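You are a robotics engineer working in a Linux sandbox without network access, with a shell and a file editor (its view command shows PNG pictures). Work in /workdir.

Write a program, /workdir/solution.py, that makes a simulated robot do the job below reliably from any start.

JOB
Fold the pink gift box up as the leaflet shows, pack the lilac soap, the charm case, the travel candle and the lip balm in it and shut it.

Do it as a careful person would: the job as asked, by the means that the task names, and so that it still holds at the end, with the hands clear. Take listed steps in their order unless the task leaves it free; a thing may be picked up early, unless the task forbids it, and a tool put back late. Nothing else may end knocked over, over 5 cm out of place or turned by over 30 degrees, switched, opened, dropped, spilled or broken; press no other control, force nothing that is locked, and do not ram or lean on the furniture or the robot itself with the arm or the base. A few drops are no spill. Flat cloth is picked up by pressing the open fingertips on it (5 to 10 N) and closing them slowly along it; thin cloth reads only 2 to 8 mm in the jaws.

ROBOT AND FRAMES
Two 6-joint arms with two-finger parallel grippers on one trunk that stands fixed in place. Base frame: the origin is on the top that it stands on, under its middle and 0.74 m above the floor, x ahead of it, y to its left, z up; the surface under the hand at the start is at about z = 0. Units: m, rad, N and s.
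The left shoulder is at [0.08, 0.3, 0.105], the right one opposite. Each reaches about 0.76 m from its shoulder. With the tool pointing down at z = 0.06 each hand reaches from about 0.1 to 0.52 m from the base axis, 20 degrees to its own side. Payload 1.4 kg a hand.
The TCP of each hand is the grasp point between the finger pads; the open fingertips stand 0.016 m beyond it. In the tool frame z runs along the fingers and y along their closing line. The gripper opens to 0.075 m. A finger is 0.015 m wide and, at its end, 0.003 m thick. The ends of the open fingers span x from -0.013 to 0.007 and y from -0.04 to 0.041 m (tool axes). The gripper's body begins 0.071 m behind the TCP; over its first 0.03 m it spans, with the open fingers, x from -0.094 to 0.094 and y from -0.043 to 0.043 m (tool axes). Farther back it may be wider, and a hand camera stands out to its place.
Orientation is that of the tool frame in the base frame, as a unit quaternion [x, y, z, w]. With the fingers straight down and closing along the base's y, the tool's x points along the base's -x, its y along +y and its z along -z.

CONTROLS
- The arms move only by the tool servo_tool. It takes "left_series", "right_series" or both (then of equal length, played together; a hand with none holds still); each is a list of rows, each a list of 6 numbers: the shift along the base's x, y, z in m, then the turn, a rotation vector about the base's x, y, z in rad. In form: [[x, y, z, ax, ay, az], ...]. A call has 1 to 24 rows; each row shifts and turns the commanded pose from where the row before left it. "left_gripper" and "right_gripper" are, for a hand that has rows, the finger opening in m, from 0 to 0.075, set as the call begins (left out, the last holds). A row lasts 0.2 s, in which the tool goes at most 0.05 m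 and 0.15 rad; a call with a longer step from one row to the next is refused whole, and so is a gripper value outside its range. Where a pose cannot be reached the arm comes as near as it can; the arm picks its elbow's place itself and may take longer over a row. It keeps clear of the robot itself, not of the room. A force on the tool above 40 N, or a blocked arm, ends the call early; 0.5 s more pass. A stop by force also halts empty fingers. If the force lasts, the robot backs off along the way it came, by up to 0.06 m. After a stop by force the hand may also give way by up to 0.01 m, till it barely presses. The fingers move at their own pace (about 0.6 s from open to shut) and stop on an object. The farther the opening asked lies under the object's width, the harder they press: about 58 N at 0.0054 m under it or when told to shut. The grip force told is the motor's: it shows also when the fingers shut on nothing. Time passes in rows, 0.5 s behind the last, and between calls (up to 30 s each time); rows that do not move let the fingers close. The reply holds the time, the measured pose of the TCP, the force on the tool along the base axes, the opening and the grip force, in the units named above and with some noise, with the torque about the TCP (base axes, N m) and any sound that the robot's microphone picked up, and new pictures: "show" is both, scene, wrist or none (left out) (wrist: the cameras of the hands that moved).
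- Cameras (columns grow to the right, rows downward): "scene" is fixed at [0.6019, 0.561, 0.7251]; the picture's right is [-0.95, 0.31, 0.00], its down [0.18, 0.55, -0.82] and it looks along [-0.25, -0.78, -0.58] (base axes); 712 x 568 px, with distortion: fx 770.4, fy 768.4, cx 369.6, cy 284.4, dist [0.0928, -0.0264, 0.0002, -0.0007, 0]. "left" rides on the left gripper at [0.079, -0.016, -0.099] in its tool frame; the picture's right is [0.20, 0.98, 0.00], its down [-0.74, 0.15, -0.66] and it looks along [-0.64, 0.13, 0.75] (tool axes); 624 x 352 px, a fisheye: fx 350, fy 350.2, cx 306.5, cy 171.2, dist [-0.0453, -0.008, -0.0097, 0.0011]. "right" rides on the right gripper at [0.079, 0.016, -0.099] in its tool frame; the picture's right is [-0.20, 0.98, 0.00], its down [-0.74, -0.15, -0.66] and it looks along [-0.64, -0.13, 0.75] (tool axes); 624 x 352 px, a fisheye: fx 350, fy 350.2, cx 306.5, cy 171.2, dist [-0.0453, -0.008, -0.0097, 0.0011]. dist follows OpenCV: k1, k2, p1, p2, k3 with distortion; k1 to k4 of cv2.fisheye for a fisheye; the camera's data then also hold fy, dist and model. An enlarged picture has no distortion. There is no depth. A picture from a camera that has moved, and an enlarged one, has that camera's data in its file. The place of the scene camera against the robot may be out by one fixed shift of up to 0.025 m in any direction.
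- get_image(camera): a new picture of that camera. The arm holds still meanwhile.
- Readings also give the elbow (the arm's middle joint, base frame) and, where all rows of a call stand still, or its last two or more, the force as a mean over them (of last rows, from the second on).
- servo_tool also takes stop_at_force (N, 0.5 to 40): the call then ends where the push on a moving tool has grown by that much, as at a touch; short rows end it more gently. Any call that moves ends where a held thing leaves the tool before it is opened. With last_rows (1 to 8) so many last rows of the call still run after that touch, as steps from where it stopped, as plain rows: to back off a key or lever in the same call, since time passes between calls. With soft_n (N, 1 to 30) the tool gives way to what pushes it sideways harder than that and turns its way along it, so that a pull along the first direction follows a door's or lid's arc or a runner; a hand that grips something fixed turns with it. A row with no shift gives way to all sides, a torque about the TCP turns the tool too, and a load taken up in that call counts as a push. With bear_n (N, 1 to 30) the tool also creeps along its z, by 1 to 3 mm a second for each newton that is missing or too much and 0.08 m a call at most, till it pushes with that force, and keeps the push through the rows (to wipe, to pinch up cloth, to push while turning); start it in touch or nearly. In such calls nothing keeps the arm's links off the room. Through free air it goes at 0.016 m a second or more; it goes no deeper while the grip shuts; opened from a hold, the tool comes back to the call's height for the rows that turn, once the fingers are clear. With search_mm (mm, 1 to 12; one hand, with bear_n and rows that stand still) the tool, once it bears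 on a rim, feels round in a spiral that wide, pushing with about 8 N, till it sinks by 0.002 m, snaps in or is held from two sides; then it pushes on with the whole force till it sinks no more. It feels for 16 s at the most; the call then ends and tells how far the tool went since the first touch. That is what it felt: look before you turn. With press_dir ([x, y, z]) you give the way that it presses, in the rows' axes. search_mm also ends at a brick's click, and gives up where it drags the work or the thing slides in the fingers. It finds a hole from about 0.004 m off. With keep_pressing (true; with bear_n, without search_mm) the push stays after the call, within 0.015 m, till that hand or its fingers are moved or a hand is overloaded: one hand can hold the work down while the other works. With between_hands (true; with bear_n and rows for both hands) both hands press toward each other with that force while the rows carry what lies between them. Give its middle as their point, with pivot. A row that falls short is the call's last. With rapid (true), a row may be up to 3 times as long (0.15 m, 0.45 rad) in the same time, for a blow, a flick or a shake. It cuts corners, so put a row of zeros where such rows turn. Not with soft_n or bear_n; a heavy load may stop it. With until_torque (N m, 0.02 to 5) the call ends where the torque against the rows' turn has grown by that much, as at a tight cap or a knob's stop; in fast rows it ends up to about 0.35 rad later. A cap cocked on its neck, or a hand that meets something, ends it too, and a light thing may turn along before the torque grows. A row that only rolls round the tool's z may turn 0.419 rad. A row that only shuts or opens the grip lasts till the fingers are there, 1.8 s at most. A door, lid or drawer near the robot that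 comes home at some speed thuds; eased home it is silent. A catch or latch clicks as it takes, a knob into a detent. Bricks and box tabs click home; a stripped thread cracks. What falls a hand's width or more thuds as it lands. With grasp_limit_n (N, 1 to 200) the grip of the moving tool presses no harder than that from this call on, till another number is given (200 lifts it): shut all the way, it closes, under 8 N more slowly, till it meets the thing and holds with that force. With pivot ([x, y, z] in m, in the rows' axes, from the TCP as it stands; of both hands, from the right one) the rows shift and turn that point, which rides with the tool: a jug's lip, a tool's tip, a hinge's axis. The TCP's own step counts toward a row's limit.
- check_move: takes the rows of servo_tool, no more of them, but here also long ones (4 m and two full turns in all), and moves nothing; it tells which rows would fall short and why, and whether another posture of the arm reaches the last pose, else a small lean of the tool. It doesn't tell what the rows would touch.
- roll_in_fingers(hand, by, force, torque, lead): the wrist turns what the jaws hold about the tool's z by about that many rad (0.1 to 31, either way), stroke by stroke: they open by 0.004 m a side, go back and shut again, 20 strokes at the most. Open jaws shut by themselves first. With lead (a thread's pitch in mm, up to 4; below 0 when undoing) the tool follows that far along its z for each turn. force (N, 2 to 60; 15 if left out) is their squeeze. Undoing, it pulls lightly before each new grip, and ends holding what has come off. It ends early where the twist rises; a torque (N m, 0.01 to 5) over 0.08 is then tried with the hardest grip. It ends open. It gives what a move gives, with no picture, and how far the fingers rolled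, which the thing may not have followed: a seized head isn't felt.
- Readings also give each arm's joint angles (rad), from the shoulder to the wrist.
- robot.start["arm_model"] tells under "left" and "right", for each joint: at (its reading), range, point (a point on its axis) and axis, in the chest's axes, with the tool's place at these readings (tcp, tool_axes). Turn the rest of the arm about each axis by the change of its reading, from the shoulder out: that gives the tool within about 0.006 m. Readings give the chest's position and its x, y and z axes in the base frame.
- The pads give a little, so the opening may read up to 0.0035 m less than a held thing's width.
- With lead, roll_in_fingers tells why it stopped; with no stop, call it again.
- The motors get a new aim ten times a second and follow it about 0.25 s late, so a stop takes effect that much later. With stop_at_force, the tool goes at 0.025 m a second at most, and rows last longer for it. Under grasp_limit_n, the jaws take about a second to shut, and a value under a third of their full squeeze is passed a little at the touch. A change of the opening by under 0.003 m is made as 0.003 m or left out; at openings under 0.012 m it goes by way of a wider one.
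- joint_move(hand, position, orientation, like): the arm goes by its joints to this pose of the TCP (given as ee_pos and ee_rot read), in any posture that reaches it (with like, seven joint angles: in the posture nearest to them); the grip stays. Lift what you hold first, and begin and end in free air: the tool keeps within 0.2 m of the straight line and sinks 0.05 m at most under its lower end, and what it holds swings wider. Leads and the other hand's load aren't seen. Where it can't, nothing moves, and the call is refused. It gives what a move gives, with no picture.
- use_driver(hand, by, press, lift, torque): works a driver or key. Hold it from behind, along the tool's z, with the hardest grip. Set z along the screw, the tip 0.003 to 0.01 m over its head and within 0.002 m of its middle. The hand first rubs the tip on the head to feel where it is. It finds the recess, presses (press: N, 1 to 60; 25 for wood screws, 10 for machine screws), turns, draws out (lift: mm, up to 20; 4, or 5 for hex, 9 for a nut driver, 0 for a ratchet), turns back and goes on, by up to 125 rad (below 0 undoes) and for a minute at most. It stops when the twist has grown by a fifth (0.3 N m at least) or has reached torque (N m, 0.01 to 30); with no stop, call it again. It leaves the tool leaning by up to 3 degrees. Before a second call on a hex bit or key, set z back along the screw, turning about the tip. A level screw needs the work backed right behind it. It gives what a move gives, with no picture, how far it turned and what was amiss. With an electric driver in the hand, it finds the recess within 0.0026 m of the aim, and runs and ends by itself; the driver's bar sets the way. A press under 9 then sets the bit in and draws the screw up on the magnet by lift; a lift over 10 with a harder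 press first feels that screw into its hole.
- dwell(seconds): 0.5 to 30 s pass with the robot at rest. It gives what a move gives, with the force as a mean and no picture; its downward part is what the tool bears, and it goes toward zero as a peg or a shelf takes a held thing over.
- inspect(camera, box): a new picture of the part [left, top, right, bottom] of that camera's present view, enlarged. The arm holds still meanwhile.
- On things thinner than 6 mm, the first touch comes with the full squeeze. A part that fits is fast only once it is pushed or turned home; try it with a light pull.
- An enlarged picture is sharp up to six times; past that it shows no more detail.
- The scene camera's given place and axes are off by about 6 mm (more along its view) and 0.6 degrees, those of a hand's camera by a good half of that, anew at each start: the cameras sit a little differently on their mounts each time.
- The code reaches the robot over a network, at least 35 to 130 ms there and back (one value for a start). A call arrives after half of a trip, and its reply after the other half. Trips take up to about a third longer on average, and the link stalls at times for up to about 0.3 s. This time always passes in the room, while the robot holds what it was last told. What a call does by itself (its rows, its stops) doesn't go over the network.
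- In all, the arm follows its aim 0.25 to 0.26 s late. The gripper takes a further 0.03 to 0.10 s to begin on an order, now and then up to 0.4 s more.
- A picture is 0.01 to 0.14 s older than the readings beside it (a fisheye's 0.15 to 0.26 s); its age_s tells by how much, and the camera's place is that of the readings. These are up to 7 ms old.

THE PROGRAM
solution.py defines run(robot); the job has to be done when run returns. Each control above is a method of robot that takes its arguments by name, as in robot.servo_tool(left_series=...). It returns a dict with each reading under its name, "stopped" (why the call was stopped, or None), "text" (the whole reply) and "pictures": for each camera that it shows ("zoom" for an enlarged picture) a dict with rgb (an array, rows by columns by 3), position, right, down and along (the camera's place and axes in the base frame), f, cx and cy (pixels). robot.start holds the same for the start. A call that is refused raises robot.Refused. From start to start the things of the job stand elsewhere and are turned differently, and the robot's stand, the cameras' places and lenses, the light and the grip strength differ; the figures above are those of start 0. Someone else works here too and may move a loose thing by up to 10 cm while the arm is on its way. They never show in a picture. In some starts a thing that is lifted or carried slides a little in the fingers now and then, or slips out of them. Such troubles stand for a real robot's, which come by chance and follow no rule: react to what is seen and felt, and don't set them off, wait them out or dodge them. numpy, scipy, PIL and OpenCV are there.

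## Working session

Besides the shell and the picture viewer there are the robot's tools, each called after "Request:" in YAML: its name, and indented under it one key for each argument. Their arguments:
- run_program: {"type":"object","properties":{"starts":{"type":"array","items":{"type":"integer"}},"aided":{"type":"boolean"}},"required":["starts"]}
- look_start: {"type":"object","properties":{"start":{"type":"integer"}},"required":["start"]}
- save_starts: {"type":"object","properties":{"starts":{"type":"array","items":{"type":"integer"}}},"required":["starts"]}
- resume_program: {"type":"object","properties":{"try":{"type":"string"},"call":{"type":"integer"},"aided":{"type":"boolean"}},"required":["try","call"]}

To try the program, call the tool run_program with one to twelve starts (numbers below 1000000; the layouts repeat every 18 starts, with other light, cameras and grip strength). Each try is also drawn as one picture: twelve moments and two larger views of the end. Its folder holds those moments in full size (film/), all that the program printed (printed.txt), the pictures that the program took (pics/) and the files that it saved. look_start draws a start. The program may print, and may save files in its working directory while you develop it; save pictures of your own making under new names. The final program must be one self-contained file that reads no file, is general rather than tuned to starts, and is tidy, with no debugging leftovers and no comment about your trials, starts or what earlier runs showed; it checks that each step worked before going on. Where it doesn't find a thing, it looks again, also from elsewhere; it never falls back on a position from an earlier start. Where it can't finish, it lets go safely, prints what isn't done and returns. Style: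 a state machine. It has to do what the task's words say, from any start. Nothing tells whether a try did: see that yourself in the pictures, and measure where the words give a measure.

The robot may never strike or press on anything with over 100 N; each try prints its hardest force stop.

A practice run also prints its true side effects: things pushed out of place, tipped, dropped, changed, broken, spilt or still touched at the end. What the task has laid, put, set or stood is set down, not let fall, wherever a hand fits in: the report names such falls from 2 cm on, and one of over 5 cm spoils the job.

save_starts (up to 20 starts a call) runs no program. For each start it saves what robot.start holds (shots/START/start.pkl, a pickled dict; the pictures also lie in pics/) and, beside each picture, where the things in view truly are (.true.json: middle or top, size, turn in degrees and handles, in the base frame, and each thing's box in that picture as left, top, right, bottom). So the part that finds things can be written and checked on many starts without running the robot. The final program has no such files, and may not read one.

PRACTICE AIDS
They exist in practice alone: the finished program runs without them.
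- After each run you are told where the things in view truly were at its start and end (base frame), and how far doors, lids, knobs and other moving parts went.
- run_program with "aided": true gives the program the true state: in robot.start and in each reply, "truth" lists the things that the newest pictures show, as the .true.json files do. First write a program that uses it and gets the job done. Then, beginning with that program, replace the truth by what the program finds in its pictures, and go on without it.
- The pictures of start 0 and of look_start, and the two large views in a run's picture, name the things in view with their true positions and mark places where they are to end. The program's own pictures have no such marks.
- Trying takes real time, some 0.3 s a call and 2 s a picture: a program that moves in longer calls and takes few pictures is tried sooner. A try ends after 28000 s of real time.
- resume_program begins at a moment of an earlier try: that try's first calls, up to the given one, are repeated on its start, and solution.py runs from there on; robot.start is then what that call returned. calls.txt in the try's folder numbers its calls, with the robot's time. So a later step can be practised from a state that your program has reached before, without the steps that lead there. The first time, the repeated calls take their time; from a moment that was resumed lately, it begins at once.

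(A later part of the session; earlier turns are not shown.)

```bash
cd /workdir && cat src/h_job.py
```

```text
# ---------------------------------------------------------------- the job

CALIBRATION = [vec(-0.45, 0.4, 1.55, 1.2, -0.5, -1.2), vec(0.2, 0.1, 2.25, 1.3, -1.25, -1.65),
               vec(0.15, -0.2, 2.4, 1.1, -1.2, -0.45), vec(-1, -0.05, 1.95, 1.2, 0.05, 1.8),
               vec(-0.9, 0.2, 1.7, 1.2, 0.35, 0.6)]
SIDES = {"left": "side+", "right": "side-"}
WINGS = {"right": "wing+", "left": "wing-"}
SIDE_GRIPS = [edge_grip(name, 0.033, s * X, 0, 15) for name in SIDES.values() for s in (1, -1)]
WALL_GRIPS = SIDE_GRIPS + [front_grip(Y), front_grip(-Y)]

# Each ear's hand, and how far it is overbent. The ear of the side that no hand holds while the
# front is rolled is bent less, so that it springs against the front wall.
EARS = {"back ear+": ("left", 175), "front ear+": ("left", 135),
        "back ear-": ("right", 175), "front ear-": ("right", 175)}

# The angles that the locked front wall holds.
LOCKED = {"top": 86, "inner": 94, "side+": 89.5, "side-": 89.5, "front ear+": 90, "front ear-": 90}

# Each gift's place in the box: x, y and heading.
SLOTS = {"lilac soap": (-0.005, 0.05, 0), "charm case": (0.014, -0.055, 90),
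         "travel candle": (-0.037, -0.012, 0), "lip balm": (0.016, -0.004, 90)}

# For each state: where to start again after trouble, and the creases that are then in doubt.
FRONT, LID = ["front", "top", "inner"], ["back", "lid", "tuck"]
RESTARTS = {
    "survey": ("survey", []),
    "clear_table": ("survey", []),
    "centre_blank": ("survey", []),
    "calibrate": ("calibrate", []),
    "overhang": ("overhang", []),
    "lift_sides": ("lift_sides", SIDES.values()),
    "fold_side": ("lift_sides", SIDES.values()),
    "fold_ear": ("fold_ear", EARS),
    "raise_front": ("raise_front", FRONT),
    "roll_front": ("raise_front", FRONT),
    "lock_front": ("check_front", FRONT),
    "fold_tuck": ("fold_tuck", LID),
    "fold_wing": ("fold_wing", WINGS.values()),
    "crease_wings": ("fold_wing", WINGS.values()),
    "pack": ("pack", []),
    "raise_lid": ("check_lid", LID),
    "tuck_in": ("check_lid", LID),
    "check_lid": ("check_lid", LID),
}

# How often a state may be entered, where that is not twelve times.
PATIENCE = {"clear_table": 20, "overhang": 16, "pack": 28}


def springs_to(angle):
    """The angle at which a crease comes to rest after it has been bent so far."""
    return 0.533 * (angle - 9) + 2


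class Job(Packer):
    """The states. Each looks whether its work is done, does one piece of it if not, and
    gives the name of the state that comes next."""

    def __init__(self, robot):
        super().__init__(robot)
        self.edge, self.packed = None, []
        self.state, self.failed, self.trouble, self.visits = "survey", None, None, Counter()

    def survey(self):
        self.pose_arms(HANDS, HIGH_UP * vec(1, 1, 1, 1, 0, 0))
        self.pose_arms(HANDS, HIGH_UP)
        views = [self.picture("scene")]
        self.tracker.locate(views)
        self.tracker.observe(views, 0.03, 8)
        views += self.scan(HIGH_UP)
        self.gifts = {}
        self.note_gifts(views, GIFTS)
        self.spots = free_spots(views[1:])
        self.arms.bounds = CELLS[0, bare_table(views[1:]).sum(0) > 25, 1][[0, -1]]
        return "clear_table"

    def clear_table(self):
        self.seek(GIFTS)
        for name, place in self.gifts.items():
            if abs(place[1, 3]) < WORK_WIDTH:
                self.park(name, relay=True)
                return "clear_table"
        return "centre_blank"

    def park(self, name, relay=False):
        """Carries a gift out of the work area, or else relays it to the hand that can."""
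        others = [place[:3, 3] for other, place in self.gifts.items() if other != name]
        spots = [spot for spot in self.spots if all(norm(spot - other) > 0.1 for other in others)]
        aside = [spot for spot in spots if abs(spot[1]) > WORK_WIDTH + 0.02]
        aside.sort(key=lambda spot: norm((spot[0] - 0.22, abs(spot[1]) - 0.55))
                   + 0.1 * norm(spot - self.gifts[name][:3, 3]))
        midway = sorted(spots + [self.box.centre + CARD / 2 * Z],
                        key=lambda spot: norm(spot - 0.27 * X)) if relay else []
        for spot in aside[:12] + midway[:1]:
            targets = turned(pose(spot), 45)
            if self.plan(name, targets, ANY_LEAN)[0] > 0.01:
                return self.carry(name, targets, ANY_LEAN)
        raise Trouble(f"there is no place to put the {name} aside")

    def centre_blank(self):
        middle = apply(self.box.place, -0.045 * X)
        if abs(middle[1]) < 0.09:
            return "calibrate"
        hand = "left" if middle[1] > 0 else "right"
        spot = middle + max(0.0, 0.24 - middle[0]) * X
        self.make_way(hand)
        self.drag({hand: spot}, pose(vec(0.26 - spot[0], -1.1 * spot[1], 0)) @ self.box.place)
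        self.look()
        return "centre_blank"

    def calibrate(self):
        """Learns the arms' errors from pictures of the blank in several postures."""
        self.look()
        for hand in HANDS:
            self.make_way(hand)
            for posture in CALIBRATION:
                self.pose_arms([hand], posture)
                self.glance(hand)
        for view in self.views:
            self.tracker.correct(view)
        self.edge = front_edge(self.views)
        return "overhang"

    def overhang(self):
        """Slides the blank until its front ears stand out over the table's edge."""
        goal = lying(self.edge - 0.022, 0, 0)
        miss = difference(self.box.place, goal)
        if abs(miss[0]) + 0.12 * abs(miss[5]) < 0.024 and abs(miss[1]) < 0.03:
            return "lift_sides"
        swing = np.clip(deg(miss[5]), -60, 60)
        if abs(swing) > 35:
            goal = lying(0.25, 0, self.box.heading + swing) @ pose(0.04 * X)
        middle = apply(self.box.place, -0.04 * X)
        self.drag({hand: middle + 0.1 * s * about(Z, -swing / 2) @ Y
                   for hand, s in HANDS.items()}, goal)
        self.look()
        return "overhang"

    def lift_sides(self):
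        """Bends the side walls by their front ears, far enough to be gripped themselves."""
        flat = {hand: name for hand, name in SIDES.items() if self.box.angles[name] < 25}
        if not flat:
            return "fold_side"
        if not near(self.box.place, lying(self.edge - 0.022, 0, 0), 0.04, 12):
            return "overhang"
        grips = {hand: edge_grip(name, 0.033, -X, -0.088, 22) for hand, name in flat.items()}

        def bent(box, angle):
            return box.folded(dict.fromkeys(flat.values(), angle))

        if len(flat) == 1:
            self.make_way(*flat)
        self.slide_on(grips, bent(self.box, 25), sink=0.007)
        self.clamp(grips, bent(self.box, 25).raised(0.002))
        home = self.box.placed(lying(0.3, 0, 0))
        self.guide(bent(home, 45).raised(0.002), bent(home, 84), bent(home, springs_to(84)))
        for hand in flat:
            self.release(hand, 0.03)
        self.tracker.expect(self.box, flat.values())
        self.look()
        return "lift_sides"

    def fold_side(self):
        for hand, name in SIDES.items():
            if self.box.angles[name] < 62:
                s = HANDS[hand]
                self.take(hand, edge_grip(name, 0.04, -X, 0, 15), 0.03)
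                self.guide(self.box.placed(lying(0.3, 0.03 * s, -8 * s)).folded({name: 138}))
                self.guide(self.box.placed(lying(0.29, 0, 0)).folded({name: 74}))
                self.release(hand)
                self.tracker.expect(self.box, [name])
                self.look()
                return "fold_side"
        return "fold_ear"

    def fold_ear(self):
        due = [name for name, (_, most) in EARS.items()
               if self.box.angles[name] < springs_to(most) - 22]
        if not due:
            return "raise_front"
        name, panel = due[0], PANELS[due[0]]
        hand, most = EARS[name]
        station = lying(0.29, 0, 8 * HANDS[hand])
        if not near(self.box.place, station, 0.06, 24):
            self.shift_box(station, SIDE_GRIPS)
            return "fold_ear"
        grip = name, fingertip(panel.hinge + 0.038 * panel.outward,
                               tool_axes(-HANDS[hand] * Y, -panel.outward))

        def within_reach(box, angles, margin):
            for angle in angles:
                if self.arms.ease(hand, on(box.folded({name: angle}), grip)) > margin:
                    return box.folded({name: angle})
            raise Trouble(f"the {name} is out of reach")

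        self.take(hand, grip, shape=within_reach(self.box, np.arange(self.box.angles[name], 90, 5), 0.15))
        bent = within_reach(self.box.placed(station), range(most, 100, -5), 0)
        rest = springs_to(bent.angles[name] - 12)
        self.guide(bent)
        self.guide(bent.placed(lying(0.28, 0, 0)).folded({name: rest + 10}))
        self.release(hand)
        self.tracker.expect(self.box.folded({name: rest}), [name])
        self.look()
        return "fold_ear"

    def raise_front(self):
        """The right hand tips the box by a side wall, so that the left can grip the front."""
        wall, edge = edge_grip("side-", 0.033, -X, 0.04, 28), edge_grip("inner", 0.03, Y, 0.025, 20)
        if self.arms.ease("right", on(self.box, wall), on(self.box, wall) @ pose(-0.05 * Z)) < 0.03:
            self.shift_box(lying(0.29, 0, 20), SIDE_GRIPS)
            return "raise_front"
        self.take("right", wall)
        flat = self.box.placed(lying(0.265, 0, 66)).folded({"side-": 80})
        if sum(self.box.angles[name] for name in FRONT) > 35:
            self.guide(flat.raised(0.003), flat)
            self.guide(flat.folded({"side-": 94}), right=("base", -14))
            return "roll_front"
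        tipped = flat.placed(flat.place @ motion(vec(0, 0, 0, rad(-24), 0, 0), 0.11 * Y))
        self.guide(flat.raised(0.004), tipped.folded({"side-": 75}))
        self.slide_on({"left": edge}, flat.folded({"front": 30}), run_in=0.05)
        self.guide(flat)
        self.clamp({"left": edge}, flat.folded({"front": 30}))
        self.guide(flat.folded({"front": 80, "side-": 76}), right=("base", -10), left=("front", 3))
        self.guide(flat.folded({"front": 80, "side-": 94}), flat.folded({"front": 92, "side-": 94}),
                   right=("base", -12), left=("front", 3.5))
        self.guide(self.box.folded({"front": 50}), right=("base", -14))
        self.release("left")
        self.tracker.expect(self.box.folded({"front": 42}), ["front"])
        self.glance("left")
        return "roll_front"

    def roll_front(self):
        """While the right hand holds the box, the left rolls the inner wall over the ears."""
        rolled = np.clip(self.box.angles["top"] + self.box.angles["inner"], 10, 110)
        opening = 0.052 if rolled < 70 else 0.04

        def aim(point, tilt, offset, force):
            tool = fingertip(point, about(Y, tilt) @ tool_axes(-Z, Y, 20), offset)
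            return self.arms.solve("left", self.box.place @ tool, self.box.place[:3, :3] @ force)

        def push(front, roll, force, gap=0.0):
            top = min(68, max(roll / 2, roll - 12))
            frame = Box(lying(0, 0, 0), {"front": front, "top": top, "inner": roll - top}).frames["inner"]
            return aim(apply(frame, vec(0.144, 0.045, -CARD / 2 - gap)),
                       np.interp(roll + front, (50, 100, 140, 215), (12, 25, 25, 4)), -opening / 2 - 0.002,
                       force * frame[:3, 2]
                       - min(force, np.interp(roll, (40, 85, 125), (0, 1.2, 5.5))) * X)

        def roll(angles, force):
            self.arms.play({"left": [push(90, max(angle, rolled), force) for angle in angles]},
                           pace=0.012)

        def pinch(width, height, load, squeeze=FULL_SQUEEZE):
            where = aim(vec(0.0682, 0.045, height), -2, max(width, 0.01) / 2, vec(-2, 0, -load))
            self.arms.play({"left": [where]}, {"left": width}, 0.012, 1, True, squeeze)

        self.arms.play({"left": self.arms.route("left", push(self.box.angles["front"], rolled, 0, 0.03),
                                                self.clearance())}, {"left": opening}, rest=1)
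        self.glance("left")
        start = self.box.angles["front"]
        if start + rolled < 38:
            raise Trouble("the front wall is not up")
        self.arms.play({"left": [push(start + share * (90 - start), rolled, 2.5 * share)
                                 for share in np.linspace(0, 1, 5)]}, pace=0.02)
        roll((25, 40, 55), 5)
        roll((70, 88), 7)
        # Easing off lets an ear that the wall has dragged along slide back under the wall's top.
        for angles, force in (((78,), 2), ((95,), 7), ((85,), 2), ((105, 125), 7)) * 3:
            roll(angles, force)
        if apply(self.arms.tool("left"), vec(0, -opening / 2, TIP))[2] > 0.05:
            raise Trouble("an ear is in the inner wall's way")
        pinch(0.029, 0.012, 3)
        pinch(0.029, 0.004, 10)
        # Prising the side outward makes its ear lift the wall's top, and the tabs off the base.
        self.hold_side(86, 0.5)
        for width in (0.018, 0):
            pinch(width, 0.005, 4)
        if not 0.006 < self.arms.width("left") < 0.012:
            raise Trouble("the inner wall does not come down")
        self.hold_side(89, 0)
        pinch(0, 0.008, 0, squeeze=3)
        return "lock_front"

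    def hold_side(self, angle, torque):
        tool = on(self.box.folded({"side-": angle}), self.grips["right"])
        self.arms.play({"right": [self.arms.solve("right", tool, -12 * Z,
                                                  torque * self.box.place[:3, 0])]}, may_slip=True)

    def lock_front(self):
        """While the left hand pinches the wall, the right presses on it until the tabs click."""
        spot = fingertip(vec(0.0585, -0.072, 0.045), tool_axes(vec(0.25, 0.25, -1), about(Z, 160) @ X))
        if "right" in self.grips:
            self.release("right", 0.024)
        self.arms.travel({"right": pose(0.018 * Z) @ self.box.place @ spot}, {"right": 0}, 0.045, 1)
        self.tracker.expect(self.box.folded({**LOCKED, "front": 90, "top": 68, "inner": 112}))
        self.glance("right")
        tool, way = self.box.place @ spot, 0.12 * self.box.place[:3, 0] - Z
        self.arms.settle({"right": pose(0.012 * Z) @ tool})
        for force in (3, 12, 20, 25):
            self.arms.play({"right": [self.arms.solve("right", tool, force * way)]}, pace=0.012, rest=1)
        # The pads hold the inner wall back, so they let go of it while it is being pressed.
        self.arms.play({"left": [self.arms.joints("left")]}, {"left": 0.0135}, rest=4, may_slip=True)
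        if not self.arms.clicks:
            self.arms.grip({"left": 0})
        self.arms.play({"right": [self.arms.solve("right", tool)]}, may_slip=True)
        self.rise("right")
        if not self.arms.clicks and self.visits["lock_front"] % 4:
            self.arms.play({"left": [self.arms.aim["left"]]}, {"left": 0}, may_slip=True, squeeze=3)
            return "lock_front"
        self.release("left", 0.03 if self.arms.clicks else 0.05)
        self.tracker.expect(self.box.folded(LOCKED), [] if self.arms.clicks else FRONT)
        self.look()
        return "check_front"

    def check_front(self):
        if self.box.angles["front"] < 78 or not self.arms.clicks:
            self.arms.clicks = 0
            return "raise_front"
        self.tracker.locked = {**LOCKED, "front": 89.3}
        return "fold_tuck"

    def fold_tuck(self):
        """The left hand tips the box by its front, so that the right can grip the lid's flap."""
        if self.box.angles["tuck"] > 30 and self.box.angles["back"] > 9:
            return "fold_wing"
        wall, edge = front_grip(Y), edge_grip("tuck", 0.027, Y, 0, 25)
        flat = self.box.placed(lying(0.27, 0.08, 108))
        self.take("left", wall)
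        self.guide(flat.raised(0.003),
                   flat.placed(flat.place @ motion(vec(0, 0, 0, 0, rad(6), 0), 0.068 * X)))
        self.slide_on({"right": edge}, self.box.folded({"tuck": 20}))
        self.guide(flat)
        self.clamp({"right": edge}, flat.folded({"tuck": 25, "back": 4}))
        self.guide(flat.folded({"tuck": 95, "back": 1}),
                   flat.folded({"tuck": 30, "lid": 8, "back": 64}))
        self.guide(flat.folded({"tuck": 48, "lid": 2, "back": 22}))
        self.release("right")
        self.release("left")
        self.tracker.expect(flat.folded({"tuck": 44, "lid": 1, "back": 17}), ["back", "tuck"])
        self.look()
        return "fold_tuck"

    def fold_wing(self):
        for hand, name in WINGS.items():
            if self.box.angles[name] < 50:
                station = lying(0.15, 0, 180)
                if not near(self.box.place, station, 0.03, 10):
                    self.shift_box(station, WALL_GRIPS)
                    return "fold_wing"
                grips = {hand: edge_grip(name, 0.028, X, -0.015, 20)}
                shape = self.box.folded({name: max(20, self.box.angles[name])})
                self.make_way(hand)
                self.slide_on(grips, shape, sink=0.006)
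                self.clamp(grips, shape)
                self.guide(shape.placed(lying(0.17, 0, 180 - 12 * HANDS[hand])).folded({name: 135}))
                self.guide(shape.placed(station).folded({name: 75}))
                self.release(hand)
                self.tracker.expect(self.box.folded({name: 67}), [name])
                self.look()
                return "fold_wing"
        return "crease_wings"

    def crease_wings(self):
        """Both hands iron the wings flat on the lid, so that they spring back to upright."""
        if min(self.box.angles[name] for name in WINGS.values()) > 82:
            return "pack"
        if not near(self.box.place, lying(0.15, 0, 180), 0.04, 12):
            self.shift_box(lying(0.15, 0, 180), WALL_GRIPS)
            return "crease_wings"
        opening, flat = 0.036, self.box.folded({"back": 0, "lid": 0})

        def finger(hand, box, inward, height):
            spot = vec(-0.181, -HANDS[hand] * (0.087 - inward), height)
            axes = box.place[:3, :3] @ about(X, 22 * HANDS[hand]) @ tool_axes(-Z, X, 10)
            return fingertip(apply(box.frames["lid"], spot), axes, HANDS[hand] * opening / 2)

        self.arms.travel({hand: finger(hand, self.box, -0.032, 0.06) for hand in HANDS},
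                         dict.fromkeys(HANDS, opening), self.clearance())
        for *where, squeeze, load in ((self.box, -0.028, 0.021, 0, 0), (self.box, -0.003, 0.021, 1.8, 0),
                                      (flat, 0, 0.021, 2, 0), (flat, 0.01, 0.017, 4.5, 2),
                                      (flat, 0.025, 0, 4, 7)):
            self.arms.play({hand: [self.arms.solve(hand, finger(hand, *where),
                                                   squeeze * s * flat.place[:3, 1] - load * Z)]
                            for hand, s in HANDS.items()}, pace=0.015)
        self.rise(*HANDS, height=0.07)
        self.tracker.expect(self.box.folded(dict.fromkeys(WINGS.values(), 89)), WINGS.values())
        self.look()
        return "crease_wings"

    def pack(self):
        station = lying(0.27, 0.085, 95)
        if not near(self.box.place, station, 0.035, 10):
            self.shift_box(station, WALL_GRIPS)
            return "pack"
        self.note_gifts(self.views, GIFTS, in_box=True)
        self.seek(GIFTS)
        self.packed = [name for name in GIFTS if self.in_slot(name)]
        due = [name for name in GIFTS if name not in self.packed]
        if not due:
            return "raise_lid"
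        targets = turned(self.box.place @ lying(*SLOTS[due[0]]), 180)
        if self.plan(due[0], targets, BOX_LEAN)[0] < 0.02:
            self.park(due[0])
        else:
            self.carry(due[0], targets, BOX_LEAN)
        self.tracker.expect(self.box)
        self.look()
        return "pack"

    def in_slot(self, name):
        play = 1.7 if name in self.packed else 1
        return any(near(self.gifts[name], place, 0.012 * play, 16 * play)
                   for place in turned(self.box.place @ lying(*SLOTS[name]), GIFTS[name].period))

    def poke(self, hand, point, pitch, force=ORIGIN):
        """Joint aims for a fingertip at a point, the hand coming from its own end of the box."""
        along = vec(-HANDS[hand] * np.cos(rad(pitch)), 0, -np.sin(rad(pitch)))
        return self.arms.solve(hand, self.box.place @ fingertip(point, tool_axes(along, Y, 12)),
                               self.box.place[:3, :3] @ force)

    def raise_lid(self):
        """The right fingertip swings back wall and lid up; the left hand steadies the box."""
        def push(back, lid, pitch, radius):
            frame = Box(np.eye(4), {"back": back, "lid": lid}).frames["lid"]
            return self.poke("right", apply(frame, vec(-0.109 - radius, 0, -CARD)), pitch,
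                             0.14 / radius * frame[:3, 2])

        def lead(*points):
            self.arms.play({"left": [self.poke("left", vec(x, 0, z), pitch)
                                     for x, z, pitch in points]}, {"left": 0}, rest=1)

        self.take("left", front_grip(Y), 0.022)
        self.guide(self.box.placed(lying(0.28, 0.09, 95)))
        self.pose_arms(["right"], LOOKOUT)
        self.glance("right")
        under = [self.poke("right", vec(x, 0, 0.012), 25) for x in (-0.28, -0.24, -0.2)]
        self.arms.play({"right": self.arms.route("right", under[0], self.clearance())},
                       {"right": 0}, 0.048)
        self.arms.play({"right": under + [push(back, 5, 18, 0.085)
                                          for back in (20, 35, 50, 65, 80, 90)]}, pace=0.025)
        self.arms.play({"right": [push(70, 0, 18, 0.085)]})
        self.release("left", 0.022)
        self.arms.play({"left": [self.poke("left", vec(0.1, 0, 0.07), 65)]})
        lead((0.1, 0.04, 40), (0.068, 0.028, 35))
        self.arms.play({"right": [push(90, *step) for step in (
            (5, 18, 0.09), (20, 25, 0.09), (35, 35, 0.085), (50, 45, 0.08), (60, 50, 0.075))]},
            pace=0.02)
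        lead((0.115, 0.05, 40), (0.115, 0.13, 55))
        self.tracker.expect(self.box.folded({"back": 90, "lid": 60}), ["lid"])
        self.glance("left")
        return "tuck_in"

    def tuck_in(self):
        """The left fingertip folds the flap in behind the front; the right steadies the box."""
        def push(lid, tuck, pitch, force, gap=0.0):
            frame = Box(np.eye(4), {"back": 88, "lid": lid, "tuck": tuck}).frames["tuck"]
            return self.poke("left", apply(frame, vec(-0.2543, 0, -CARD - gap)), pitch,
                             force * frame[:3, 2])

        def steady(force):
            return self.poke("right", vec(-0.07, 0, 0.032), 25, force * X)

        lid = self.box.angles["back"] + self.box.angles["lid"] - 88
        if lid < 45:
            raise Trouble("the lid is not over the box")
        self.arms.play({"left": [push(lid, 45, 55, 0, 0.025), push(lid + 4, 60, 55, 1.7)]},
                       pace=0.02)
        self.arms.play({"right": [self.poke("right", vec(x, 0, z), pitch) for x, z, pitch in (
            (-0.05, 0.09, 40), (-0.1, 0.09, 30), (-0.1, 0.032, 25))] + [steady(1)]}, pace=0.025)
        for step in ((66, 80, 45, 4), (68, 106, 40, 6), (74, 106, 35, 6), (82, 102, 35, 5.5)):
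            self.arms.play({"left": [push(*step)], "right": [steady(step[-1])]}, pace=0.012)
        self.arms.play({"left": [self.poke("left", vec(0.075, 0, 0.055), 35)],
                        "right": [steady(1)]}, pace=0.012)
        self.arms.play({"left": [self.poke("left", vec(x, 0, z), pitch, -load * Z)
                                 for x, z, pitch, load in ((0.075, 0.085, 55, 0), (0.042, 0.085, 70, 0),
                                                           (0.042, 0.06, 70, 2), (0.042, 0.044, 70, 6))]},
                       pace=0.02)
        self.rise("left")
        self.release("right", 0)
        self.tracker.expect(self.box.folded({"back": 88, "lid": 90, "tuck": 89}), ["back", "lid"])
        self.look()
        return "check_lid"

    def check_lid(self):
        return "done" if self.box.angles["back"] + self.box.angles["lid"] > 170 else "raise_lid"

    def let_go(self):
        """Sets down what is carried, frees the hands and lifts them clear."""
        if self.load:
            _, hand, lean, source = self.load
            if self.arms.width(hand) > 0.015:
                if not near(self.arms.tool(hand), grasp(source, lean), 0.02, 10):
                    self.ferry(source)
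                self.set_down(source)
            self.load = None
        for hand in list(self.grips):
            self.release(hand, 0.03)
        self.rise(*HANDS, height=0.06)

    def recover(self):
        """Lets go, finds the box anew and goes back to the start of the step that failed."""
        state, creases = RESTARTS[self.failed]
        self.misses, self.attempt = self.misses + self.attempt, []
        self.let_go()
        self.tracker.expect(Box(lying(*self.box.centre[:2], self.box.heading), self.rested), creases)
        self.look()
        return state

    def step(self):
        try:
            return getattr(self, self.state)()
        except (Trouble, self.robot.Refused) as trouble:
            self.trouble = trouble
            if self.state != "recover":
                self.failed = self.state
            return "recover"

    def give_up(self):
        state = self.failed if self.state == "recover" else self.state
        missing = ", ".join(name for name in GIFTS if name not in self.packed) or "none"
        print(f"Not done: the box is not shut. Stopped at '{state.replace('_', ' ')}' "
              f"({self.trouble or 'no progress'}). Gifts not packed: {missing}.")
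        for _ in range(3):
            try:
                return self.let_go()
            except (Trouble, self.robot.Refused):
                continue

    def work(self):
        while self.state != "done":
            self.visits[self.state] += 1
            if self.visits[self.state] > PATIENCE.get(self.state, 12):
                return self.give_up()
            self.state = self.step()


def run(robot):
    Job(robot).work()
```

```bash
cd /workdir && cat src/gg_gifts.py src/g_bench.py
```

```text
# ---------------------------------------------------------------- handling the gifts

SEARCH = [HIGH_UP, vec(-0.3, -0.3, 1.9, 1.45, -0.6, -1.8), vec(-0.3, 0.1, 1.3, 1.5, -0.7, -1.57)]
WORK_WIDTH = 0.45
JAW_PLAY = 0.024
BOX_LEAN = (0, 12, 26, 40)
ANY_LEAN = (-25, -12, *BOX_LEAN)


def grasp(place, lean):
    """The tool pose that grips a gift standing at a place."""
    return place @ fingertip(vec(-0.0001 * lean, 0, 0.008), tool_axes(-Z, X, lean))


def above(tool):
    return pose(0.055 * Z) @ tool


def viewpoint(place, lean):
    """The tool pose over a place from which the hand's camera sees all of a gift there."""
    return pose((0.015 + 0.001 * lean) * place[:3, 0]) @ above(grasp(place, lean))


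def turned(place, period):
    """The places that look the same when a thing's outline repeats every `period` degrees."""
    return [place @ pose(ORIGIN, about(Z, a)) for a in range(0, 360, max(period, 30))]


class Packer(Bench):
    """Finding the gifts and carrying them."""

    def __init__(self, robot):
        super().__init__(robot)
        self.gifts, self.spots, self.load = {}, [], None
        self.attempt, self.misses = [], []

    def scan(self, posture):
        """Pictures from high up, the arms swinging outward for as long as the table goes on."""
        views = []
        for hand, s in HANDS.items():
            self.pose_arms(HANDS, HIGH_UP)
            for swing, y in ((0, 0), (0.65, 0.33), (1.3, 0.5), (1.85, 0.7)):
                beyond = bare_table([view for view in views if view.name == hand])
                if swing and not beyond[:, s * CELLS[0, :, 1] > y].any():
                    break
                self.pose_arms([hand], posture + vec(swing, 0, 0, 0, 0, 0))
                views += self.glance(hand, span=0.05)
        self.pose_arms(HANDS, HIGH_UP)
        return views

    def seek(self, names):
        """Looks for these gifts from one posture after another until they are found."""
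        for posture in SEARCH:
            missing = [name for name in names if name not in self.gifts]
            if missing:
                self.note_gifts(self.scan(posture) + [self.picture("scene")], missing)
        for name in names:
            if name not in self.gifts:
                raise Trouble(f"the {name} is not to be seen")

    def note_gifts(self, views, names, in_box=False):
        """Takes the most trustworthy sighting of each gift; one on another gift is its label."""
        for view in views:
            self.tracker.correct(view)
        for name in names:
            others = [place[:3, 3] for other, place in self.gifts.items() if other != name]
            found = [(misfit + 0.12 * norm(place[:2, 3] - view.eye[:2]), place) for view in views
                     for misfit, place in GIFTS[name].sightings(view, CARD * in_box, in_box)
                     if all(norm(place[:3, 3] - other) > 0.025 for other in others)
                     and (not in_box or norm(place[:3, 3] - self.box.centre) < 0.1)]
            if found:
                self.gifts[name] = min(found, key=lambda f: f[0])[1]

    def easiest(self, hand, places, lean, limits):
        """The ease of the easiest grasp at these places, each with its limit, and its place."""
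        def ease(place, limit):
            tool = grasp(place, lean)
            return (min(limit, self.arms.ease(hand, tool, above(tool), viewpoint(place, lean)))
                    * 0.4 ** sum(near(tool, miss, 0.02, 10) for miss in self.misses))

        return max(((ease(place, limit), place) for place, limit in zip(places, limits)),
                   key=lambda option: option[0])

    def finger_room(self, name, place):
        """How far the fingers are from other things as they come down on a gift."""
        half = (GIFTS[name].width + JAW_PLAY) / 2
        fingers = apply(place, np.array([(x, y, 0) for x in (-0.02, 0) for y in (-half, half)]))
        things = self.obstacles(name)
        return norm((things[things[:, 2] > 0.012] - fingers[:, None])[..., :2], axis=2).min(initial=1)

    def plan(self, name, targets, leans):
        """The easiest way to take a gift to one of the targets: ease, hand, lean, from, to."""
        sources, plans = turned(self.gifts[name], GIFTS[name].period), []
        limits = [0.02 + 8 * self.finger_room(name, place) for place in sources]
        for hand in HANDS:
            for lean in leans:
                first, source = self.easiest(hand, sources, lean, limits)
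                second, target = self.easiest(hand, targets, lean, np.ones(len(targets)))
                merit = min(first, second, 0.25 - 0.001 * abs(lean - 12)) + 0.01 * first
                plans.append((merit, hand, lean, source, target))
        return max(plans, key=lambda plan: plan[0])

    def sight(self, hand, name, place, tolerance):
        """Where the hand's camera sees a gift that ought to be near a place, or None."""
        sightings = GIFTS[name].sightings(self.picture(hand), place[2, 3], crowded=True)
        found = [seen for _, seen in sorted(sightings, key=lambda sighting: sighting[0])
                 if norm(seen[:3, 3] - place[:3, 3]) < tolerance]
        if not found:
            return None
        spin = bearing(found[0][:, 0]) - bearing(place[:, 0])
        period = GIFTS[name].period
        return found[0] @ pose(ORIGIN, about(Z, -period * round(spin / period)))

    def hover(self, name, targets, leans):
        """Brings a hand over a gift, looking again until the gift is right under it."""
        for _ in range(4):
            merit, hand, lean, source, target = self.plan(name, targets, leans)
            if merit < 0:
                raise Trouble(f"the {name} is out of reach")
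            self.attempt = [grasp(source, lean)]
            self.make_way(hand)
            self.arms.travel({hand: viewpoint(source, lean)}, {hand: OPEN}, self.clearance(), 1)
            seen = self.sight(hand, name, source, 0.13)
            if seen is None:
                break
            self.gifts[name] = seen
            if near(seen, source, 0.022, 15):
                return hand, lean, seen, target
        del self.gifts[name]
        raise Trouble(f"the {name} is not where it was seen")

    def carry(self, name, targets, leans):
        """Picks a gift up, sets it down at one of the targets, and sees that it is there."""
        hand, lean, source, target = self.hover(name, targets, leans)
        self.arms.move(hand, pose(0.045 * Z) @ grasp(source, lean), GIFTS[name].width + JAW_PLAY)
        self.arms.move(hand, grasp(source, lean))
        self.arms.settle({hand: grasp(source, lean)})
        self.arms.grip({hand: 0})
        self.load = name, hand, lean, source
        del self.gifts[name]
        self.check_load()
        self.ferry(target)
        self.check_load()
        held = self.arms.tool(hand) @ invert(grasp(np.eye(4), lean))
        seen = self.sight(hand, name, held, 0.025)
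        slid = 0 if seen is None else apply(invert(held), seen[:3, 3])[0] - 0.004
        self.set_down(target @ pose(-slid * X))
        self.arms.move(hand, viewpoint(target, lean), OPEN, rest=2)
        seen = self.sight(hand, name, target, 0.03)
        if seen is None:
            raise Trouble(f"the {name} is not where it was put")
        self.gifts[name] = seen

    def check_load(self):
        name, hand, *_ = self.load
        if abs(self.arms.width(hand) - GIFTS[name].width) > 0.007:
            raise Trouble(f"the {name} is not held square")

    def obstacles(self, name):
        """Points on the edges of the box and on the tops of all other gifts."""
        return np.vstack([self.box.rim()[0]] + [apply(place, GIFTS[other].rings[0])
                                                for other, place in self.gifts.items()
                                                if other != name])

    def ferry(self, target):
        """Takes the load to over a target, level and no higher than what it passes demands."""
        name, hand, lean, _ = self.load
        first, last = self.arms.joints(hand), self.arms.solve(hand, grasp(target, lean))
        path, obstacles = [], self.obstacles(name)
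        for share in (0, *shares(1.1 * self.arms.rows_needed(hand, first, last, 0.03))):
            tool = self.tracker.tool(hand, first + share * (last - first))
            place = tool @ invert(grasp(np.eye(4), lean))
            place = pose(place[:3, 3] * (1, 1, 0), about(Z, bearing(place[:, 1]) - 90))
            gaps = obstacles - np.vstack([apply(place, GIFTS[name].rings[1]),
                                          apply(grasp(place, lean), HAND_HULL)])[:, None]
            lift = 0.009 + gaps[norm(gaps[..., :2], axis=2) < 0.04, 2].max(initial=0.009)
            tool = pose(lift * Z) @ grasp(place, lean)
            path.append((self.arms.passing if 0 < share < 1 else self.arms.nearest)(hand, tool))
        self.arms.play({hand: path}, pace=0.045, rest=1)
        self.arms.settle({hand: tool})

    def set_down(self, place):
        _, hand, lean, _ = self.load
        tool = grasp(place, lean)
        over, low = pose((self.arms.tool(hand) - tool)[2, 3] * Z) @ tool, pose(0.008 * Z) @ tool
        self.arms.play({hand: [self.arms.solve(hand, over), self.arms.solve(hand, low)]}, pace=0.015)
        self.arms.settle({hand: low})
        self.arms.play({hand: [self.arms.aim[hand] + self.arms.solve(hand, tool, -3 * Z)
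                               - self.arms.solve(hand, low)]}, pace=0.012)
        self.arms.grip({hand: min(OPEN, self.arms.width(hand) + 0.009)})
        self.load = None
        self.rise(hand, height=0.055)


# ---------------------------------------------------------------- handling the box

HIGH_UP = vec(0, -0.35, 1.55, 1.45, -0.7, -1.57)
LOOKOUT = vec(-0.2, -0.03, 1.85, 1.15, -1.03, -1.7)
STAND_BY = vec(-0.05, 0.1, 1.65, 1.2, 0, 0)


def mirrored(hand, posture):
    return posture * vec(HANDS[hand], 1, 1, 1, HANDS[hand], HANDS[hand])


def edge_grip(name, radius, camera_side, offset, lean):
    """A grip across a flap's free edge: the flap, and the tool's pose on the flat blank."""
    panel = PANELS[name]
    return name, pose(panel.hinge + radius * panel.outward + offset * camera_side,
                      tool_axes(-panel.outward, camera_side, lean))


def front_grip(camera_side):
    """A grip from above on the locked front wall."""
    return "base", fingertip(vec(0.0634, 0, 0.016), tool_axes(-Z, camera_side, 15))


def on(box, grip):
    return box.frames[grip[0]] @ grip[1]


def near(a, b, distance, angle):
    step = difference(a, b)
    return norm(step[:3]) < distance and norm(step[3:]) < rad(angle)


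class Bench:
    """Looking at the box, holding it down, gripping its flaps and moving them."""

    def __init__(self, robot):
        self.robot, self.tracker = robot, Tracker()
        self.arms = Arms(robot, self.tracker)
        self.grips, self.balance, self.rested, self.views = {}, {}, {}, []

    @property
    def box(self):
        return self.tracker.box

    def picture(self, camera):
        joints = self.arms.joints(camera) if camera in HANDS else None
        view = View(camera, self.robot.get_image(camera=camera)["pictures"][camera], joints,
                    self.balance.get(camera))
        self.balance[camera] = view.balance
        self.tracker.correct(view)
        return view

    def glance(self, *hands, span=0.02, swing=6):
        """Fits the box to pictures from where the hands are; gives the pictures."""
        views = [self.picture(hand) for hand in hands]
        if self.tracker.observe(views, span, swing) < 0.25 and len(views) > 1:
            self.tracker.locate(views + [self.picture("scene")])
            if self.tracker.observe(views, span, swing) < 0.25:
                raise Trouble("the box is not to be seen")
        return views

    def look(self):
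        """Looks at the box from above with both hands' cameras."""
        self.pose_arms(HANDS, LOOKOUT)
        self.views = self.glance(*HANDS, span=0.12, swing=40)
        self.rested = self.box.angles

    def clearance(self):
        return max(0.06, self.box.corners()[:, 2].max() + 0.025)

    def pose_arms(self, hands, posture):
        """Takes arms to a posture; one that reaches over to the other side goes first."""
        over = [hand for hand in hands if HANDS[hand] * self.arms.tool(hand)[1, 3] < 0.04]
        for group in (over, [hand for hand in hands if hand not in over]):
            paths = {hand: self.arms.route(hand, mirrored(hand, posture), self.clearance())
                     for hand in group if norm(self.arms.aim[hand] - mirrored(hand, posture)) > 0}
            if paths:
                self.arms.play(paths, dict.fromkeys(paths, OPEN), 0.048, rest=1)

    def make_way(self, hand):
        """Takes the other hand, if it is idle, out of this one's way."""
        if OTHER[hand] not in self.grips:
            self.pose_arms([OTHER[hand]], STAND_BY)

    def rise(self, *hands, height=0.05):
        """Takes the load off the hands and lifts them straight up."""
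        tools = {hand: self.arms.tool(hand) for hand in hands}
        self.arms.play({hand: [self.arms.nearest(hand, pose(share * height * Z) @ tool)
                               for share in (0, 0.5, 1)] for hand, tool in tools.items()})

    def drag(self, spots, place, force=6.0):
        """Slides the blank to a place under shut fingers that press on it."""
        def pressing(hand, point):
            along = about(X, -12 * HANDS[hand]) @ -Z
            camera_side = about(Z, (165 if len(spots) > 1 else 105) * HANDS[hand]) @ X
            return fingertip(point, tool_axes(along, camera_side, 10))

        stages, paths = self.box.stages(self.box.placed(place)), {}
        for hand, spot in spots.items():
            points = [apply(box.place @ invert(self.box.place), spot) for box in stages]
            paths[hand] = [self.arms.solve(hand, pressing(hand, spot))] + [
                self.arms.solve(hand, pressing(hand, end),
                                force * (0.55 * (end - start) / (norm(end - start) + 1e-3) - Z))
                for start, end in zip([spot, spot] + points, [spot] + points)]
        self.arms.travel({hand: pressing(hand, spot + 0.02 * Z) for hand, spot in spots.items()},
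                         dict.fromkeys(spots, 0), self.clearance())
        self.tracker.expect(stages[-1])
        self.arms.play(paths, pace=0.018)
        self.rise(*spots, height=0.03)

    def slide_on(self, grips, shape, run_in=0.04, sink=0.0):
        """Slides open jaws over the edges of low flaps, as they lie in `shape`."""
        tools = {hand: pose(-sink * Z) @ on(shape, grip) for hand, grip in grips.items()}
        ready = {hand: pose(run_in * shape.place[:3, :3] @ PANELS[grips[hand][0]].outward) @ tool
                 for hand, tool in tools.items()}
        self.arms.travel(ready, dict.fromkeys(grips, 0.044), self.clearance())
        self.arms.settle(ready)
        self.arms.play({hand: self.arms.line(hand, tool) for hand, tool in tools.items()},
                       pace=0.02)

    def take(self, hand, grip, opening=0.04, shape=None):
        """Grips a raised flap, coming along the fingers; the jaws turn it as it is in `shape`."""
        shape = shape or self.box
        tool = pose(on(self.box, grip)[:3, 3], on(shape, grip)[:3, :3])
        self.make_way(hand)
        self.arms.travel({hand: tool @ pose(-0.045 * Z)}, {hand: opening}, self.clearance())
        self.arms.settle({hand: tool @ pose(-0.045 * Z)})
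        self.arms.move(hand, tool)
        self.clamp({hand: grip}, shape)

    def clamp(self, grips, shape):
        """Shuts the jaws on flaps, and checks that there is card between them."""
        self.grips.update(grips)
        self.arms.play({hand: [self.arms.solve(hand, on(shape, grip))]
                        for hand, grip in grips.items()}, dict.fromkeys(grips, 0), rest=2)
        self.check_grips()
        self.tracker.expect(shape)

    def check_grips(self):
        for hand, (name, _) in self.grips.items():
            if not 0.001 < self.arms.width(hand) < 0.014:
                raise Trouble(f"the {hand} hand does not hold the {name} panel")

    def guide(self, *goals, **loads):
        """Takes the box through these states by the flaps that the hands hold.

        A hand's load is a panel and a force along that panel's normal.
        """
        stages = [box for start, goal in zip((self.box, *goals), goals)
                  for box in start.stages(goal)]
        paths = {}
        for hand, grip in self.grips.items():
            name, force = loads.get(hand, ("base", 0))
            paths[hand] = [self.arms.solve(hand, on(box, grip), force * box.frames[name][:3, 2])
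                           for box in stages]
        self.arms.play(paths)
        self.tracker.expect(goals[-1])
        self.check_grips()

    def release(self, hand, opening=0.04):
        """Takes the load off the jaws, opens them and draws them off the flap."""
        self.grips.pop(hand, None)
        self.arms.play({hand: [self.arms.joints(hand)]}, may_slip=True)
        self.arms.grip({hand: opening})
        tool = self.arms.tool(hand)
        self.arms.play({hand: [self.arms.nearest(hand, tool @ pose(-way * Z))
                               for way in (0.02, 0.04)]})

    def shift_box(self, place, grips):
        """Moves the box as far toward a place as the best of these wall grips allows."""
        stages = [self.box] + self.box.stages(self.box.placed(place))

        def merit(choice):
            hand, grip = choice
            hover = self.arms.ease(hand, on(self.box, grip) @ pose(-0.06 * Z))
            ease = np.minimum.accumulate([min(hover, self.arms.ease(hand, on(box, grip)))
                                          for box in stages])
            return np.sum(ease > 0.12), np.sum(np.maximum(ease, 0))

        hand, grip = max(((hand, grip) for hand in HANDS for grip in grips), key=merit)
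        count = merit((hand, grip))[0]
        if count < 2:
            raise Trouble("no hand can move the box")
        self.take(hand, grip, 0.024)
        self.guide(self.box.raised(0.002), stages[count - 1].raised(0.002), stages[count - 1])
        self.arms.settle({hand: on(self.box, grip)})
        self.release(hand, 0.024)
        self.look()
```

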